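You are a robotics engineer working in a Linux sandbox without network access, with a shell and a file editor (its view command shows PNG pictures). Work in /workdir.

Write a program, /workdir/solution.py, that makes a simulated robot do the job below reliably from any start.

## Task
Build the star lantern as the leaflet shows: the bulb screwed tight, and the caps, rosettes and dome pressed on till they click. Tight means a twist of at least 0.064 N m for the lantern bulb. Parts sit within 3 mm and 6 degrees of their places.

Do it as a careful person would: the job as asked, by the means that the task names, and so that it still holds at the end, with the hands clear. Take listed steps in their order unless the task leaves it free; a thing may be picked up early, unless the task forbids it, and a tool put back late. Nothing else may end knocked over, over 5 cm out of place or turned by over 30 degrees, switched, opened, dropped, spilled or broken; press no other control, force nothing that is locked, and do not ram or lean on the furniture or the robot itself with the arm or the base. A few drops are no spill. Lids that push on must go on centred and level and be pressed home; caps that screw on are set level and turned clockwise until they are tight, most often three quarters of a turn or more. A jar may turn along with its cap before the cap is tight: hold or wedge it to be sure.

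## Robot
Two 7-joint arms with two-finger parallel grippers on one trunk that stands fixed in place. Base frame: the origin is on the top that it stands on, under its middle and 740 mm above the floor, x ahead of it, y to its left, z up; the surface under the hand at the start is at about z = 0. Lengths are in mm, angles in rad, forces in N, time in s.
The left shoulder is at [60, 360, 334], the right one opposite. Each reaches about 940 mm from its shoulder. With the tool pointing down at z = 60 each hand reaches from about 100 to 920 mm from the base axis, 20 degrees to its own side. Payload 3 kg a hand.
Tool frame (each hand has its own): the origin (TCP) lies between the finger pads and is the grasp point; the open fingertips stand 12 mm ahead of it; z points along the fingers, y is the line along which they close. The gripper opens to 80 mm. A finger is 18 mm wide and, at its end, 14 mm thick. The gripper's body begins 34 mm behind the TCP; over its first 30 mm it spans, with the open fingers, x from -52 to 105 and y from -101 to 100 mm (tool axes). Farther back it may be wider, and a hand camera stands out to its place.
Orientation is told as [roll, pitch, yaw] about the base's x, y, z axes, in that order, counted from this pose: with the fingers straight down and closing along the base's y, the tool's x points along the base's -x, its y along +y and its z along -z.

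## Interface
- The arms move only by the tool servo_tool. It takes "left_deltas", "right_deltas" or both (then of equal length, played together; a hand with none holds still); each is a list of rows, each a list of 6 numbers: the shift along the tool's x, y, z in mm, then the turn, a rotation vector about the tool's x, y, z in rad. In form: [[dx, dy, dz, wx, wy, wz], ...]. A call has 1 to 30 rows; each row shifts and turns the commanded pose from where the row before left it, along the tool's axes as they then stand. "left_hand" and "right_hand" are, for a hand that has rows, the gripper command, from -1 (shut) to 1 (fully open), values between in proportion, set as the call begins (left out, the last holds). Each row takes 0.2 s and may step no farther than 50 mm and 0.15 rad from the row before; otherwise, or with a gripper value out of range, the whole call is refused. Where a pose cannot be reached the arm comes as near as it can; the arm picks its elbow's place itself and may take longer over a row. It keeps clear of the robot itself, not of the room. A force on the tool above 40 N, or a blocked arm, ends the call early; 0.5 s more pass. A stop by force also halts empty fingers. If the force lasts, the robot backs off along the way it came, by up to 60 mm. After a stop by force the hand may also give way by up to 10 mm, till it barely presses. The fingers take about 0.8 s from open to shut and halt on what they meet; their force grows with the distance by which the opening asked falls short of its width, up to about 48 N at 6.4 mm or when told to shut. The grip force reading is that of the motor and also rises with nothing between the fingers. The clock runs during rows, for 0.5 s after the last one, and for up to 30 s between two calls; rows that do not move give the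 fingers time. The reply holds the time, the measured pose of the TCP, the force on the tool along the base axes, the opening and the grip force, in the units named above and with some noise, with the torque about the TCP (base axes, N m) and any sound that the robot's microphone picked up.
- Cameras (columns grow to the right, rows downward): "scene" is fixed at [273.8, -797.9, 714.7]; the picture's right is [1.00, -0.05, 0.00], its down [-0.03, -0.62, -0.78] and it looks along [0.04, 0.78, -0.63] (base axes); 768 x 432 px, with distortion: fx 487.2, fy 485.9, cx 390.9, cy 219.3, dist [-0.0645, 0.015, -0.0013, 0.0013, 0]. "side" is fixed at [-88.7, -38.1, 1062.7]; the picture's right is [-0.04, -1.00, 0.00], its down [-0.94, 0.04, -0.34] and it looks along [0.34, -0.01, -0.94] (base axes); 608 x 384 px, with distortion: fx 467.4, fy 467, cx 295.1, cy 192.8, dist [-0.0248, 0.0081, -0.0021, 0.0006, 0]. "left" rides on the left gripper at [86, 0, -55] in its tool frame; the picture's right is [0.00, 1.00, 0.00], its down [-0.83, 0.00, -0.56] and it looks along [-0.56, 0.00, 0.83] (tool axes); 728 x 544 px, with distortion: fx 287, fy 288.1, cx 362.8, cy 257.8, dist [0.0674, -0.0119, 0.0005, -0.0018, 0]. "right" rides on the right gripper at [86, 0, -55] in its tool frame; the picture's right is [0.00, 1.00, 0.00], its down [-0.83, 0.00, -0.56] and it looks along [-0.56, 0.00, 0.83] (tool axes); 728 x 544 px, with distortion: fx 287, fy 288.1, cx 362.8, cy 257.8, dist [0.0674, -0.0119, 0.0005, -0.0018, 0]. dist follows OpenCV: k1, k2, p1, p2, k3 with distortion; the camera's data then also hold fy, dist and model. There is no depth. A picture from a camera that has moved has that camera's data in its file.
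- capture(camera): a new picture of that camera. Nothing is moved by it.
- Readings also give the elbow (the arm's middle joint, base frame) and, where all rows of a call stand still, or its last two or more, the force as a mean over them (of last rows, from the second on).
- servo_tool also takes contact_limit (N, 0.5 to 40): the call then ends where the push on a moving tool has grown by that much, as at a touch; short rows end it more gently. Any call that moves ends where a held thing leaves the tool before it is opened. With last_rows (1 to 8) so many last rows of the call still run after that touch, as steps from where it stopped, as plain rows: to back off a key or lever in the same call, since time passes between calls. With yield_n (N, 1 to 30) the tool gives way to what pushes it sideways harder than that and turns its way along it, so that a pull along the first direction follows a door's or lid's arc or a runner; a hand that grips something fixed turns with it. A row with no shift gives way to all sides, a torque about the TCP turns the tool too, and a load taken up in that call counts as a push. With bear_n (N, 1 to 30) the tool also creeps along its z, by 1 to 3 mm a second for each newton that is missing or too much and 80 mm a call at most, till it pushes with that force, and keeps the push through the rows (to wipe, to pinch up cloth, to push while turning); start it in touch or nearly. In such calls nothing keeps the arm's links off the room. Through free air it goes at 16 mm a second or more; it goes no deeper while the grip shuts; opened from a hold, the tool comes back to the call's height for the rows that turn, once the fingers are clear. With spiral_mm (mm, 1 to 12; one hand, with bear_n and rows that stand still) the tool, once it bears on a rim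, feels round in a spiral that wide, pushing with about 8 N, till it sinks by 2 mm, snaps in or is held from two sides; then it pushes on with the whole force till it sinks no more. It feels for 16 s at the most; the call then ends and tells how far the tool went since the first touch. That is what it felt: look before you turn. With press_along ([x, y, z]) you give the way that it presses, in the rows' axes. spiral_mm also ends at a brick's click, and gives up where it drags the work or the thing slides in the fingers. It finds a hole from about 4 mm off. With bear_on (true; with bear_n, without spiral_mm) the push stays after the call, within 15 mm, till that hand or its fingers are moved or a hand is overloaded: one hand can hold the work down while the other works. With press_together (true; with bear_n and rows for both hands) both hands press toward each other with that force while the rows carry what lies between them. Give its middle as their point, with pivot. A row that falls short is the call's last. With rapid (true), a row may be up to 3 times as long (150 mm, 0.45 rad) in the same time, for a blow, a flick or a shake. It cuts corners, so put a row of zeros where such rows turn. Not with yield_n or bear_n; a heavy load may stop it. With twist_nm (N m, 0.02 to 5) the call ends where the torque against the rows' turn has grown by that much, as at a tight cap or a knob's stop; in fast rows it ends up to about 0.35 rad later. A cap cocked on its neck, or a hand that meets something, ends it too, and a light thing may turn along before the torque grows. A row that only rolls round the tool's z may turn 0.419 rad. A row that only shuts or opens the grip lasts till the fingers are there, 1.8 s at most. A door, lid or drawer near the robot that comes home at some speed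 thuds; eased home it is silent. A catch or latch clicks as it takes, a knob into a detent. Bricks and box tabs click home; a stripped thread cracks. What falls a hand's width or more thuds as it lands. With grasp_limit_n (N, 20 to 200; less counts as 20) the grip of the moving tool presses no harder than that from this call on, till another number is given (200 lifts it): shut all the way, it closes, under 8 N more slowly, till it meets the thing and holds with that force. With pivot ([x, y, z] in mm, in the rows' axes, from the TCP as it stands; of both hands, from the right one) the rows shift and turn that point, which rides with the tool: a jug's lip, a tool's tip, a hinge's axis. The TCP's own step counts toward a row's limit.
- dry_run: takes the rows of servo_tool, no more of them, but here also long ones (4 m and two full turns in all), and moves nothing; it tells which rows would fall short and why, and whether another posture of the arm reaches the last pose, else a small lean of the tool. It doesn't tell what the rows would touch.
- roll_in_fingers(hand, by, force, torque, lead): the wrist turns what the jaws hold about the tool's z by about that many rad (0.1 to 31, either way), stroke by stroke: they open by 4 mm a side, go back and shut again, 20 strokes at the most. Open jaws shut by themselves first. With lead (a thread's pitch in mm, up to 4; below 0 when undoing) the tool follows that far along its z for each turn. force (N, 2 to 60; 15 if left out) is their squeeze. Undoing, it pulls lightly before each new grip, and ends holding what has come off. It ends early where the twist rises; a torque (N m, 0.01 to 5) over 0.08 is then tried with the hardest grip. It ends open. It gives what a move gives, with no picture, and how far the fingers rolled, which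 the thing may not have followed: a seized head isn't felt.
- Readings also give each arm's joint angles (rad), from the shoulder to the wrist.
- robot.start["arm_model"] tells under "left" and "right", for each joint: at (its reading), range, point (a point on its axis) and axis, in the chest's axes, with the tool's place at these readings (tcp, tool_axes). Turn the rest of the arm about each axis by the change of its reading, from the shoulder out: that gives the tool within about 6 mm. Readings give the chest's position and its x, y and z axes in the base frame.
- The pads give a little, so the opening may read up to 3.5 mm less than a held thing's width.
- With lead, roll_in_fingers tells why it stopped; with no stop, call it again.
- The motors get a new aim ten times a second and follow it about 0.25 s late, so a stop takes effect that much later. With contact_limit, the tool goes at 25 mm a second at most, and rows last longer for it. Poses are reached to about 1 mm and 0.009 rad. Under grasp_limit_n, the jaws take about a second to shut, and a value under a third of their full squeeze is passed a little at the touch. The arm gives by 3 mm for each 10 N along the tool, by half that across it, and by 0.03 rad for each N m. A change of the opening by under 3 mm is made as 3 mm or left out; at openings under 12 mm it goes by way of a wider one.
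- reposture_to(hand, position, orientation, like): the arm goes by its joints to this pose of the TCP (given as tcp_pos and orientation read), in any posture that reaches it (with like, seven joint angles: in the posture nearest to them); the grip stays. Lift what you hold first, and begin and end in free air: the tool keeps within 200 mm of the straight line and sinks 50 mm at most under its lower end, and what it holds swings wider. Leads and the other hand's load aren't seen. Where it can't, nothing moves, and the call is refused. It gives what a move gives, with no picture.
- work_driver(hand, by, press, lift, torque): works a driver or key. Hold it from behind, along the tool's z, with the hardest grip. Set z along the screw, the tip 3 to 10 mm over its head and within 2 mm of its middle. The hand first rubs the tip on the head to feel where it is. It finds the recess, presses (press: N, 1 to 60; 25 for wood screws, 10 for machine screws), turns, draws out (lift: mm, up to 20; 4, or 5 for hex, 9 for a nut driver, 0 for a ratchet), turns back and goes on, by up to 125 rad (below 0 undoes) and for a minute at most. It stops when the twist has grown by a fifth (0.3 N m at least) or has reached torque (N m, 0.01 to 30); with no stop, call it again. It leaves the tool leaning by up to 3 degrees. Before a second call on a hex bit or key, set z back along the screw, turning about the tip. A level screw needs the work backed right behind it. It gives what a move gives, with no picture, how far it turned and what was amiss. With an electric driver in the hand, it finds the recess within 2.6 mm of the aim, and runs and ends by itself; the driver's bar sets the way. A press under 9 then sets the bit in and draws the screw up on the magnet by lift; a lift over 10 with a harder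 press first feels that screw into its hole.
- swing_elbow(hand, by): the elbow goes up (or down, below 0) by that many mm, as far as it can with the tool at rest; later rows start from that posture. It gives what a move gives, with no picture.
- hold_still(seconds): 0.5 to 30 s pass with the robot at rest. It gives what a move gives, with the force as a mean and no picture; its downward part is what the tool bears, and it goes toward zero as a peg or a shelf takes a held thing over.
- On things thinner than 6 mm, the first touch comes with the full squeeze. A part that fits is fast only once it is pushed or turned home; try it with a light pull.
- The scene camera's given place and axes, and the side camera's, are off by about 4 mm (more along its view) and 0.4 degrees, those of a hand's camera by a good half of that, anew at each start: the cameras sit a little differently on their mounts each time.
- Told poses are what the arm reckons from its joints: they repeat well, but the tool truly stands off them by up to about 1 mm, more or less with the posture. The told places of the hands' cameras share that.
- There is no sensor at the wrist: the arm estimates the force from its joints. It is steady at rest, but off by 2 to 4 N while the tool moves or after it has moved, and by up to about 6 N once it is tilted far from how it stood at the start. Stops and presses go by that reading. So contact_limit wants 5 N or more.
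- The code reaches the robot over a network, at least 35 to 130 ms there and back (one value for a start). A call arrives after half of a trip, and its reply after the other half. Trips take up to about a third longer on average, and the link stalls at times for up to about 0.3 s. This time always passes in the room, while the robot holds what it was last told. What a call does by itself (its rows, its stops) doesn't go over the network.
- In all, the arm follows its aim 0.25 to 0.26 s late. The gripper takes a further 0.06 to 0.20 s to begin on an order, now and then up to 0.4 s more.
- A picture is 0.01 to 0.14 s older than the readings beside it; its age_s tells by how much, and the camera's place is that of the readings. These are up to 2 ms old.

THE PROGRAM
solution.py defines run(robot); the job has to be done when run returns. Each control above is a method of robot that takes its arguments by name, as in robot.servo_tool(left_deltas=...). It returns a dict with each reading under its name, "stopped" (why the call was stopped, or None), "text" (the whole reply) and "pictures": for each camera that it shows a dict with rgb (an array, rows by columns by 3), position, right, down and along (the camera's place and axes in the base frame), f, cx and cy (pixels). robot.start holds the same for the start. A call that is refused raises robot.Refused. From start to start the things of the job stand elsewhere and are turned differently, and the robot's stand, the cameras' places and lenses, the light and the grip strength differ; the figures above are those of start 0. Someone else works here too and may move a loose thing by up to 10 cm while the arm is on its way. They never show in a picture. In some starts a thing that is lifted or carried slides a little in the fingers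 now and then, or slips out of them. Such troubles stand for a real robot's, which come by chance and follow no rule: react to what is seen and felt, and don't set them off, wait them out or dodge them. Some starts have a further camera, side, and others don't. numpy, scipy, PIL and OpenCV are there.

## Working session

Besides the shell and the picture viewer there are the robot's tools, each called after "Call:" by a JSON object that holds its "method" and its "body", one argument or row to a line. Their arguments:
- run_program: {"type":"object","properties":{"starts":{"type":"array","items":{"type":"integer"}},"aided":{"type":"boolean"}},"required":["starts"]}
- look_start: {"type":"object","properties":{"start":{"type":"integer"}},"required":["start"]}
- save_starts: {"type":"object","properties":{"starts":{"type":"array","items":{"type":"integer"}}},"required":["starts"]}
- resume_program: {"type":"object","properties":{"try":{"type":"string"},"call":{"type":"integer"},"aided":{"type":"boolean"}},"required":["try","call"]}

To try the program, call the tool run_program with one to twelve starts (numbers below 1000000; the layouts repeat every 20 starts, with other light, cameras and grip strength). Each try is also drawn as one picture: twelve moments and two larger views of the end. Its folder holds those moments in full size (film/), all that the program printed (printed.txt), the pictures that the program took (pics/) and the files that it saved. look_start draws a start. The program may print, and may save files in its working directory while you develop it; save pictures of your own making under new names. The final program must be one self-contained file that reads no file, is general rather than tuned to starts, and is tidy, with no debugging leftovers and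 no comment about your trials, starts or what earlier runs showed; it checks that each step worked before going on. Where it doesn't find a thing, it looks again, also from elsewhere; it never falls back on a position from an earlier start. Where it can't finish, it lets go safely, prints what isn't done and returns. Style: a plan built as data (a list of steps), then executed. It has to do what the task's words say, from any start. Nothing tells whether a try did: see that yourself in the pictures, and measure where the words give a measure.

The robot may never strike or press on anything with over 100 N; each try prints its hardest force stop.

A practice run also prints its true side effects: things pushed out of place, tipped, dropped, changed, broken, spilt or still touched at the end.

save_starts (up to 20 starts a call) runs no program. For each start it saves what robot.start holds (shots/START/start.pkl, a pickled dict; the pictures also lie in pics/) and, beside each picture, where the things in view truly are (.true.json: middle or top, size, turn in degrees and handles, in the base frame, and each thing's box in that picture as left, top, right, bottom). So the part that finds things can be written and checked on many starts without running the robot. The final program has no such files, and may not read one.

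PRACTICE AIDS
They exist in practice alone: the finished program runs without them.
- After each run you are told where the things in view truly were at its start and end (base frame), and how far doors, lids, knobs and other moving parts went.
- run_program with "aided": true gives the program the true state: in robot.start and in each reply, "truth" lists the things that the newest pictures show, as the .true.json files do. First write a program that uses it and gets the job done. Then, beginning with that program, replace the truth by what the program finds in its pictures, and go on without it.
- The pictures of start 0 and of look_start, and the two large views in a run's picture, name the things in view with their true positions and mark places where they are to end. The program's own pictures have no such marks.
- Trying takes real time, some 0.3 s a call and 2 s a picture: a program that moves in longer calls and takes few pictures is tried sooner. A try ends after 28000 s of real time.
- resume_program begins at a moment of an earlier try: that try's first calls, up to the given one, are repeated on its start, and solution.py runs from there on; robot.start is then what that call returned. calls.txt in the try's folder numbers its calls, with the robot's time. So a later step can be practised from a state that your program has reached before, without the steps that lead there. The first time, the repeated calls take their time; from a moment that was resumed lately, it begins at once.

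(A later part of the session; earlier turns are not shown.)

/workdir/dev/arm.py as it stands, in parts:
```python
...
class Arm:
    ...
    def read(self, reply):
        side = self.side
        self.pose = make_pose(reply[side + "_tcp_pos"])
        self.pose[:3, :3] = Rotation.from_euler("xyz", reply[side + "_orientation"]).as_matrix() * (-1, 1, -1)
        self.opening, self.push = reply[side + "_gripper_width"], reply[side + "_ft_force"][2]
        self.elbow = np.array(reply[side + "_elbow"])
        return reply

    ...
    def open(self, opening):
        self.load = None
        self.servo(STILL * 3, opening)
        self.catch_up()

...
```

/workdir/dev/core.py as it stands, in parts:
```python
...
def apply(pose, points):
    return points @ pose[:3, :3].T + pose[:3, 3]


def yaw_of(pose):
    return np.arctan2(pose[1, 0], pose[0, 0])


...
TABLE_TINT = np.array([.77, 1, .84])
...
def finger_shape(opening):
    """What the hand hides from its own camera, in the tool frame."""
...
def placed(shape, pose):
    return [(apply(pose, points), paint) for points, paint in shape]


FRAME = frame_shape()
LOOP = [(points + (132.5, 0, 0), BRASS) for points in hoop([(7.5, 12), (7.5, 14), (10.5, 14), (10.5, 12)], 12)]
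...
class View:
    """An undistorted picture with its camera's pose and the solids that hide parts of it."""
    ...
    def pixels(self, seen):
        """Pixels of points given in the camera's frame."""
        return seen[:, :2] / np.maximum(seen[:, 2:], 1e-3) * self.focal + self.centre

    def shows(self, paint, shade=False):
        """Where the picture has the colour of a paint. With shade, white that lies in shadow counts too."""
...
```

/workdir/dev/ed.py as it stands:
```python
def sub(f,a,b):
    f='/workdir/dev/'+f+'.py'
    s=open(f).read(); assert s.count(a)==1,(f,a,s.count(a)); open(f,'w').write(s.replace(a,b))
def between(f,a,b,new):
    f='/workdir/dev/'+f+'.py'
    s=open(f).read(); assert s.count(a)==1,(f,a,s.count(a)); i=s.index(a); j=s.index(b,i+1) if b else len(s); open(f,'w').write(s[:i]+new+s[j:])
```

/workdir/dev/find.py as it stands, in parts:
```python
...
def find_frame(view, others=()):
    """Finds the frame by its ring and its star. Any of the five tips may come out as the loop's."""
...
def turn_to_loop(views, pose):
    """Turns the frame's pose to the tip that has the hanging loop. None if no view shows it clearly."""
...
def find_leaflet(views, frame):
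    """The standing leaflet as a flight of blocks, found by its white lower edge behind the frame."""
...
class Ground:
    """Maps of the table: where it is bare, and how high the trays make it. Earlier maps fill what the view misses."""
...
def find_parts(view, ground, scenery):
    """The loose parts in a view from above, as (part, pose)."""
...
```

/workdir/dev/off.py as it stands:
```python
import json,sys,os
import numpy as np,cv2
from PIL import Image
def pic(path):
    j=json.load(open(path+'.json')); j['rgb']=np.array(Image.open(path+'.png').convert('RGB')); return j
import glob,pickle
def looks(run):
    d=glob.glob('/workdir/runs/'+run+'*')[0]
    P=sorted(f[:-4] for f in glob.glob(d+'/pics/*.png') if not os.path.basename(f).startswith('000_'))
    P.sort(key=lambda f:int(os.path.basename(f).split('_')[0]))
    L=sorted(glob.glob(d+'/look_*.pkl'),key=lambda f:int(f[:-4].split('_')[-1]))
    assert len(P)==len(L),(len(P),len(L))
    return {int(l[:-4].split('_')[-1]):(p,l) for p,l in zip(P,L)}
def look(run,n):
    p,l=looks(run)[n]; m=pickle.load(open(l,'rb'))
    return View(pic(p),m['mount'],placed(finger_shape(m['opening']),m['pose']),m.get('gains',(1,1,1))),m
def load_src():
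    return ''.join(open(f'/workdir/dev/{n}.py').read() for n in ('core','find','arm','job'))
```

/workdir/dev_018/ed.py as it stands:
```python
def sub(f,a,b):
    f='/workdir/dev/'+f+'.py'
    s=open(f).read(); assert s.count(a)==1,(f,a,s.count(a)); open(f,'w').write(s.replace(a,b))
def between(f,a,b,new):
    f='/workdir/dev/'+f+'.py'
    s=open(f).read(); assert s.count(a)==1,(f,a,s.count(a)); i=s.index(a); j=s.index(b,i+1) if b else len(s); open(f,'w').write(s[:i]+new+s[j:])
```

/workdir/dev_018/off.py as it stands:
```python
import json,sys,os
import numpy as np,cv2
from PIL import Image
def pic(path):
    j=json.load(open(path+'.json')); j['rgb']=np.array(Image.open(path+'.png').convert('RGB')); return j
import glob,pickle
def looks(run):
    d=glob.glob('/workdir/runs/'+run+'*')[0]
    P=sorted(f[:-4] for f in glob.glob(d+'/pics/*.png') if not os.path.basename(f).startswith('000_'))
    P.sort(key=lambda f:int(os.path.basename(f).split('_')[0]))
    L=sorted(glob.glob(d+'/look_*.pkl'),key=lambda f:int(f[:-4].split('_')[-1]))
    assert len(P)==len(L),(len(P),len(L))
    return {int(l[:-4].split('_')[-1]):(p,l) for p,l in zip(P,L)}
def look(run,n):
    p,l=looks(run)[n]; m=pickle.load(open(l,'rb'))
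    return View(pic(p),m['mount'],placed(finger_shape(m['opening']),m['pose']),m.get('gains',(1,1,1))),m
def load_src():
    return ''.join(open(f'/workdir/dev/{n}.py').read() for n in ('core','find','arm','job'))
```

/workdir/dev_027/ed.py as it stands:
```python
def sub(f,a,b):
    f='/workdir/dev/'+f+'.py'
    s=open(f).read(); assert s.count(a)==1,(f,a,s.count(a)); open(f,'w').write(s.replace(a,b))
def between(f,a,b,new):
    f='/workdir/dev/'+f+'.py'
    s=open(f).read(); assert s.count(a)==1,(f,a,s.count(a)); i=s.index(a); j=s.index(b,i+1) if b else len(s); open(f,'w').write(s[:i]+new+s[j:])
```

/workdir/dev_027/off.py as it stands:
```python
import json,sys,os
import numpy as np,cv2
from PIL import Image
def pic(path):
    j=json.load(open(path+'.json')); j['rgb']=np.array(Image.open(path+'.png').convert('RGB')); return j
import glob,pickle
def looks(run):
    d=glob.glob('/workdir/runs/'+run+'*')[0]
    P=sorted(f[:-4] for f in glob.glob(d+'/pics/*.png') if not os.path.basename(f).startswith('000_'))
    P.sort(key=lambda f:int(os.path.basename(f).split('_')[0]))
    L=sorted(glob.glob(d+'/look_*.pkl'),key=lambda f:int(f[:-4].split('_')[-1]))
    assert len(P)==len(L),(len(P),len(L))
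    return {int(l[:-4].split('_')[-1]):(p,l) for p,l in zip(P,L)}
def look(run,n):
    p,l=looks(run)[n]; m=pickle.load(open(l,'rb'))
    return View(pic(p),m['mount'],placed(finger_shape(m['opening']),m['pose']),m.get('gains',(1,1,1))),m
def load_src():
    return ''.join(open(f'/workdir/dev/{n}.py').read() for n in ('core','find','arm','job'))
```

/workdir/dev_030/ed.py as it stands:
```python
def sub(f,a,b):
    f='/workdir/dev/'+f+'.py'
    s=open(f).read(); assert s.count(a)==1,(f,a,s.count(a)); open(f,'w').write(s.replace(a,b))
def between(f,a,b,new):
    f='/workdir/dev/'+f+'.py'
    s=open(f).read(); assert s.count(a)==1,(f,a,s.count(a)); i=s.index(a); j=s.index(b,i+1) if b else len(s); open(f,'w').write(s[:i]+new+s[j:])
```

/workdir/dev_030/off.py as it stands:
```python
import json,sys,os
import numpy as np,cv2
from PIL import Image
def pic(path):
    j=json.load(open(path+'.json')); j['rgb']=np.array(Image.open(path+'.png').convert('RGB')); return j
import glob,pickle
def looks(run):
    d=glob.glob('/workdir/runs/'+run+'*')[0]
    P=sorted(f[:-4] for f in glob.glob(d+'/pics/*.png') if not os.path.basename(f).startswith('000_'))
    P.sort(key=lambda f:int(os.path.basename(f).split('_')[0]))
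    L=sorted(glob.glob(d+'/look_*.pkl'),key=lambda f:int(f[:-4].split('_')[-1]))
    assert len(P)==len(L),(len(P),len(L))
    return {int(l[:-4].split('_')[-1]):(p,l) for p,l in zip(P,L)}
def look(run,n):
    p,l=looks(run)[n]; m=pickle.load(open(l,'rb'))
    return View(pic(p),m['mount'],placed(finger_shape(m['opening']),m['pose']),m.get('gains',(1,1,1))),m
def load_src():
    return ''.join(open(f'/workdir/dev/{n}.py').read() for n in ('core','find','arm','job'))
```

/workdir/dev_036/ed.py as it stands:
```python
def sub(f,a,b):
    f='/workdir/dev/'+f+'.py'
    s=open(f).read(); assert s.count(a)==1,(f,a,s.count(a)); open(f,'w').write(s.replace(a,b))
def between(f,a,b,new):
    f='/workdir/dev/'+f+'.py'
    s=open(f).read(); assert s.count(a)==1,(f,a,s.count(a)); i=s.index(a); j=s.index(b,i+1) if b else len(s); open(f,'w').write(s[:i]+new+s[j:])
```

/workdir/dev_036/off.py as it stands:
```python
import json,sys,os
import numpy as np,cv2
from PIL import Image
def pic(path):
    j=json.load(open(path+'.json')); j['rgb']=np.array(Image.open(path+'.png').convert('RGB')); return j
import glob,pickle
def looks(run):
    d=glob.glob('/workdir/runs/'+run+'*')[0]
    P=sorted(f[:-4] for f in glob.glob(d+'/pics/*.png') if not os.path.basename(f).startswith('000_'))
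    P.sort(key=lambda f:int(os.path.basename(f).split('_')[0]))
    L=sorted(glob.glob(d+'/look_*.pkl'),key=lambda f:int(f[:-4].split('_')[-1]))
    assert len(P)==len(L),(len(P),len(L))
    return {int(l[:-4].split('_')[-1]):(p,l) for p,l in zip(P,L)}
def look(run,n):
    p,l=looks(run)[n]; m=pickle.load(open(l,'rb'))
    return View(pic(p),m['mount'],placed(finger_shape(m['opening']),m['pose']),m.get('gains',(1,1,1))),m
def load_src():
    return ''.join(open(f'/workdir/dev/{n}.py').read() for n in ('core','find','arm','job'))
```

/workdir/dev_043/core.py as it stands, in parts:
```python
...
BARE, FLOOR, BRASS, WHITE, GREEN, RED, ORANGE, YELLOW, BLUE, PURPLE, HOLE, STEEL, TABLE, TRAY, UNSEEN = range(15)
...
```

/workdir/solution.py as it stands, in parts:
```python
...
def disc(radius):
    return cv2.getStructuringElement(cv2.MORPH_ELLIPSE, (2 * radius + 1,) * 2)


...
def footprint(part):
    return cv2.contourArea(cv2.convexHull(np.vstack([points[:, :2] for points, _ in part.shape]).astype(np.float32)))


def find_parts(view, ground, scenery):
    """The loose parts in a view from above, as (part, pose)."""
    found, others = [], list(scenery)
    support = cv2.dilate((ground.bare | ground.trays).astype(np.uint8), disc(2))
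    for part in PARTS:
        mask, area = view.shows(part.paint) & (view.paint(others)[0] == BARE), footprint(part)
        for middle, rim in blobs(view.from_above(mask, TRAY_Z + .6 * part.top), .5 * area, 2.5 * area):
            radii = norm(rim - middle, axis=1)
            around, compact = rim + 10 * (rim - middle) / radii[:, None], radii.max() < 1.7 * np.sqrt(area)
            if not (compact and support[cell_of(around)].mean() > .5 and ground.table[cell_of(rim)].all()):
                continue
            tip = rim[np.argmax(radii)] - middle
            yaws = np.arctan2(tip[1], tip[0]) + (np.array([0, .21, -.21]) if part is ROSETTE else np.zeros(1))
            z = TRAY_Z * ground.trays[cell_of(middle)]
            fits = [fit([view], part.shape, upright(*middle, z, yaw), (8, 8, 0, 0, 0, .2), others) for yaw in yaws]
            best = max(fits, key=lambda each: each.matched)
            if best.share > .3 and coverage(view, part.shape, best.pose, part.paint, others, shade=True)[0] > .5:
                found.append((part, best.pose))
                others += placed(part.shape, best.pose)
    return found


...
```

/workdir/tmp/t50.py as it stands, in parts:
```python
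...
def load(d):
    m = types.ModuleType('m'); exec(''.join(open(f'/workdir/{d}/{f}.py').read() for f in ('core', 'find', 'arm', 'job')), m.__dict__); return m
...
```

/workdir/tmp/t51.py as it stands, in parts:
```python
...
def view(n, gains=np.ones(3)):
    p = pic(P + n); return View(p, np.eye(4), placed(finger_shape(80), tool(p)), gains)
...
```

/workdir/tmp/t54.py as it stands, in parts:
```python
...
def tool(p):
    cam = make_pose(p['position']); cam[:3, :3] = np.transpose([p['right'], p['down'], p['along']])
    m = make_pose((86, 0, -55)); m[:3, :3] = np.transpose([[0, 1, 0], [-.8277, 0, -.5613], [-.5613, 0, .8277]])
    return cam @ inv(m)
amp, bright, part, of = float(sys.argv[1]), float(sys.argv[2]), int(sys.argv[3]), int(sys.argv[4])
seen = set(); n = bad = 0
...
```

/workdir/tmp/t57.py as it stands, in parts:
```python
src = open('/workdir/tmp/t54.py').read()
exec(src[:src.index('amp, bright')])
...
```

View /workdir/tmp/v.png

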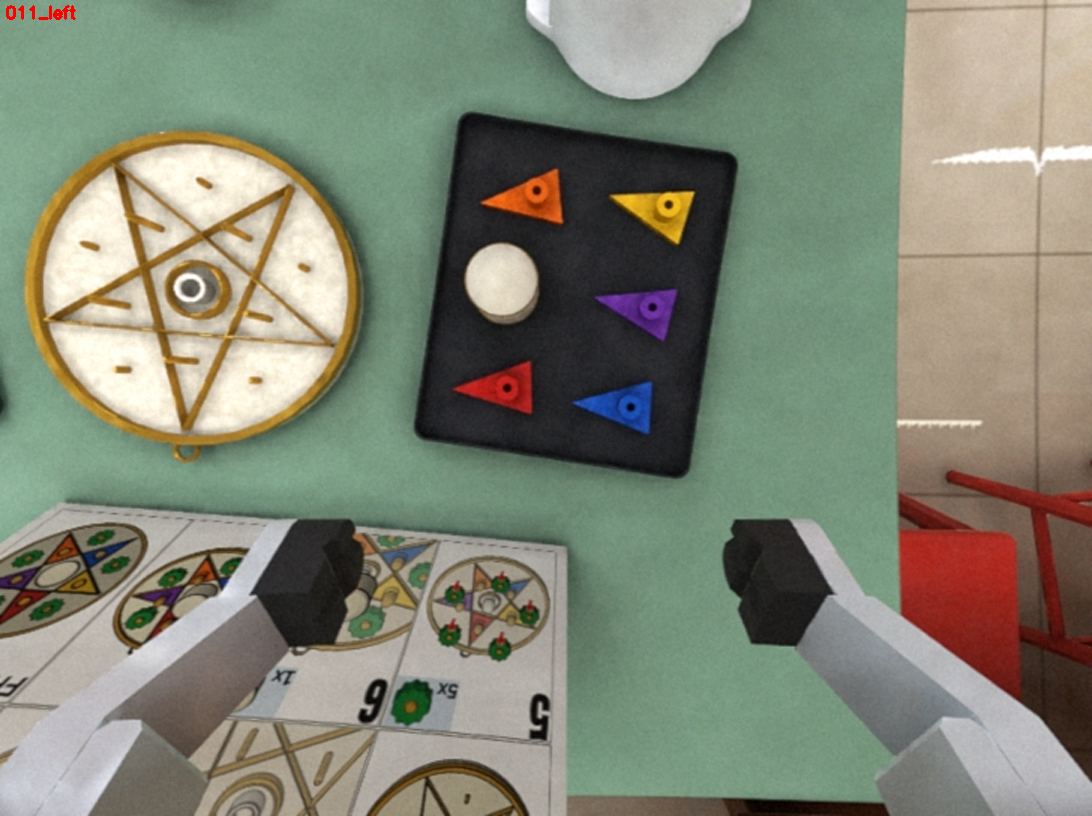

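```bash
cd /workdir && cat > tmp/t58.py <<'E'
src = open('/workdir/tmp/t54.py').read()
exec(src[:src.index('amp, bright')])
d = '/workdir/runs/028_start143'
p = pic(d + '/pics/011_left')
hid = placed(finger_shape(80), tool(p)); v = View(p, np.eye(4), hid); t = np.median(v.rgb[v.shows(TABLE_UNDER_CAST)], 0)
v = View(p, np.eye(4), hid, TABLE_TINT * t[1] / t)
fr = turn_to_loop([v], find_frame(v))
sc = placed(FRAME, fr) + placed(LOOP, fr) + find_leaflet([v], fr)
G = Ground(v, sc)
im = cv2.resize(v.rgb.astype(np.uint8), None, fx=4, fy=4, interpolation=cv2.INTER_CUBIC)
for part, T in find_parts(v, G, sc):
    print(part.name, T[:3, 3].round(1), np.degrees(yaw_of(T)).round(1))
    for pts, paint in placed(part.shape, T):
        px = (v.pixels(apply(inv(v.pose), pts)) * 4 + 1.5).astype(np.int32)
        cv2.polylines(im, [cv2.convexHull(px)], True, (0, 255, 255), 1)
cv2.imwrite('/workdir/tmp/v.png', im[300:1300, 1050:2050, ::-1])
E
python3 tmp/t58.py; ls shots | head -3; grep -i -m3 "yellow" runs/028_start143/printed.txt | cut -c1-200
```

```text
dome [292.4 244.4   4. ] 27.7
red point [379.6 247.    4. ] -87.2
yellow point [224.  383.9   4. ] -106.2
blue point [394.9 355.2   4. ] -93.9
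orange point [212.9 270.9   4. ] -84.8
purple point [310.7 372.9   4. ] -103.9
cap [231.2 398.8   4. ] 163.1
0
1
10
```

View /workdir/tmp/v.png

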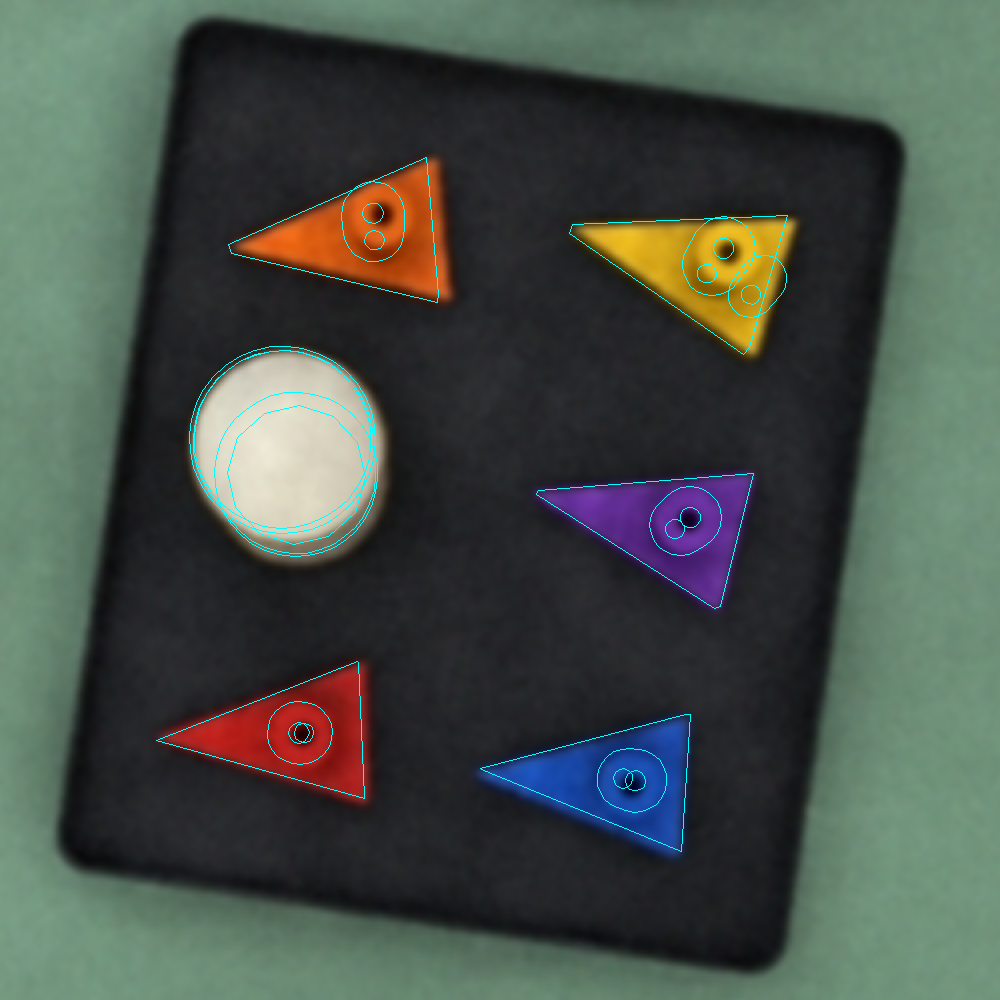

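```bash
cd /workdir && python3 - <<'E'
exec(open('/workdir/dev/ed.py').read())
sub('find', '''        mask, area = view.shows(part.paint) & (view.paint(others)[0] == BARE), footprint(part)
''', '''        mask, area = view.shows(part.paint) & (cv2.dilate(view.paint(others)[0], disc(2)) == BARE), footprint(part)
''')
E
./mk.sh final && awk 'length > 120' solution.py | wc -l; (python3 tmp/t57.py 0 2 > tmp/o0.txt 2>&1 & python3 tmp/t57.py 1 2 > tmp/o1.txt 2>&1; wait); cat tmp/o0.txt tmp/o1.txt; python3 -c "
import pickle
R=pickle.load(open('tmp/r0.pkl','rb'))+pickle.load(open('tmp/r1.pkl','rb'))
print(len({r[0] for r in R}), len(R))
for r in R:
    if r[1]!='frame' and r[2]>.2 and r[3]>.4 and (r[2]<.45 or r[3]<.62): print([round(float(x),2) if not isinstance(x,str) else x for x in r])
"
```

```text
1524 solution.py
0
107 2013
[216.0, 'dome', 0.43, 1.0, 301.02, 244.7, 280.3]
[70.0, 'dome', 0.38, 1.0, 301.98, 228.42, 279.6]
[62.0, 'dome', 0.44, 1.0, 298.57, 273.55, 279.5]
[106.0, 'dome', 0.43, 1.0, 306.8, 252.56, 278.5]
[203.0, 'dome', 0.37, 1.0, 297.47, 247.89, 280.5]
```

Call:
{"method": "run_program", "body": {
  "starts": [223]
}}

```text
start 223: the program ran to its end; ended at 870 s after 539 calls; force stops 0; side effects: none; picture: runs/044_start223/film.png
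truly, at the start (base frame, mm): lantern frame middle [311.0, -2.0, 22.0], turned -95.0 degrees; red star point middle [382.0, 236.0, 14.0], turned -89.0 degrees; yellow star point middle [226.0, 371.0, 14.0], turned -107.0 degrees; blue star point middle [397.0, 340.0, 14.0], turned -94.0 degrees; orange star point middle [220.0, 261.0, 14.0], turned -85.0 degrees; purple star point middle [311.0, 358.0, 14.0], turned -104.0 degrees; brass cap middle [241.0, -252.0, 13.0], turned -74.0 degrees; brass cap middle [202.0, -299.0, 13.0], turned -74.0 degrees; brass cap middle [258.0, -325.0, 13.0], turned -74.0 degrees; brass cap middle [223.0, -376.0, 13.0], turned -74.0 degrees; brass cap middle [281.0, -397.0, 13.0], turned -74.0 degrees; green rosette middle [371.0, -219.0, 14.0], turned -74.0 degrees; green rosette middle [392.0, -286.0, 14.0], turned -57.0 degrees; green rosette middle [305.0, -240.0, 14.0], turned -40.0 degrees; green rosette middle [321.0, -308.0, 14.0], turned -23.0 degrees; green rosette middle [342.0, -375.0, 14.0], turned -6.0 degrees
truly, at the end (base frame, mm): lantern frame middle [312.0, -2.0, 22.0], turned -94.0 degrees; red star point middle [376.0, -6.0, 24.0], turned -5.0 degrees; yellow star point middle [331.0, 66.0, 24.0], turned 68.0 degrees; blue star point middle [249.0, 46.0, 24.0], turned 140.0 degrees; orange star point middle [242.0, -40.0, 24.0], turned -148.0 degrees; purple star point middle [321.0, -72.0, 24.0], turned -76.0 degrees; brass cap middle [325.0, 52.0, 43.0], turned -49.0 degrees; brass cap middle [317.0, -58.0, 43.0], turned -138.0 degrees; brass cap middle [259.0, 36.0, 43.0], turned -10.0 degrees; brass cap middle [254.0, -32.0, 43.0], turned -23.0 degrees; brass cap middle [361.0, -6.0, 43.0], turned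 -11.0 degrees; green rosette middle [377.0, 44.0, 24.0], turned -22.0 degrees; green rosette middle [283.0, 82.0, 24.0], turned -59.0 degrees; green rosette middle [271.0, -81.0, 24.0], turned -130.0 degrees; green rosette middle [369.0, -57.0, 24.0], turned 13.0 degrees; green rosette middle [218.0, 5.0, 24.0], turned 122.0 degrees
The lantern is built.
```

```bash
cd /workdir && cp solution.py sol_044.py && rm -rf dev_044 && mkdir dev_044 && cp dev/{core,find,arm,job}.py dev_044/
```

```text
(no output)
```

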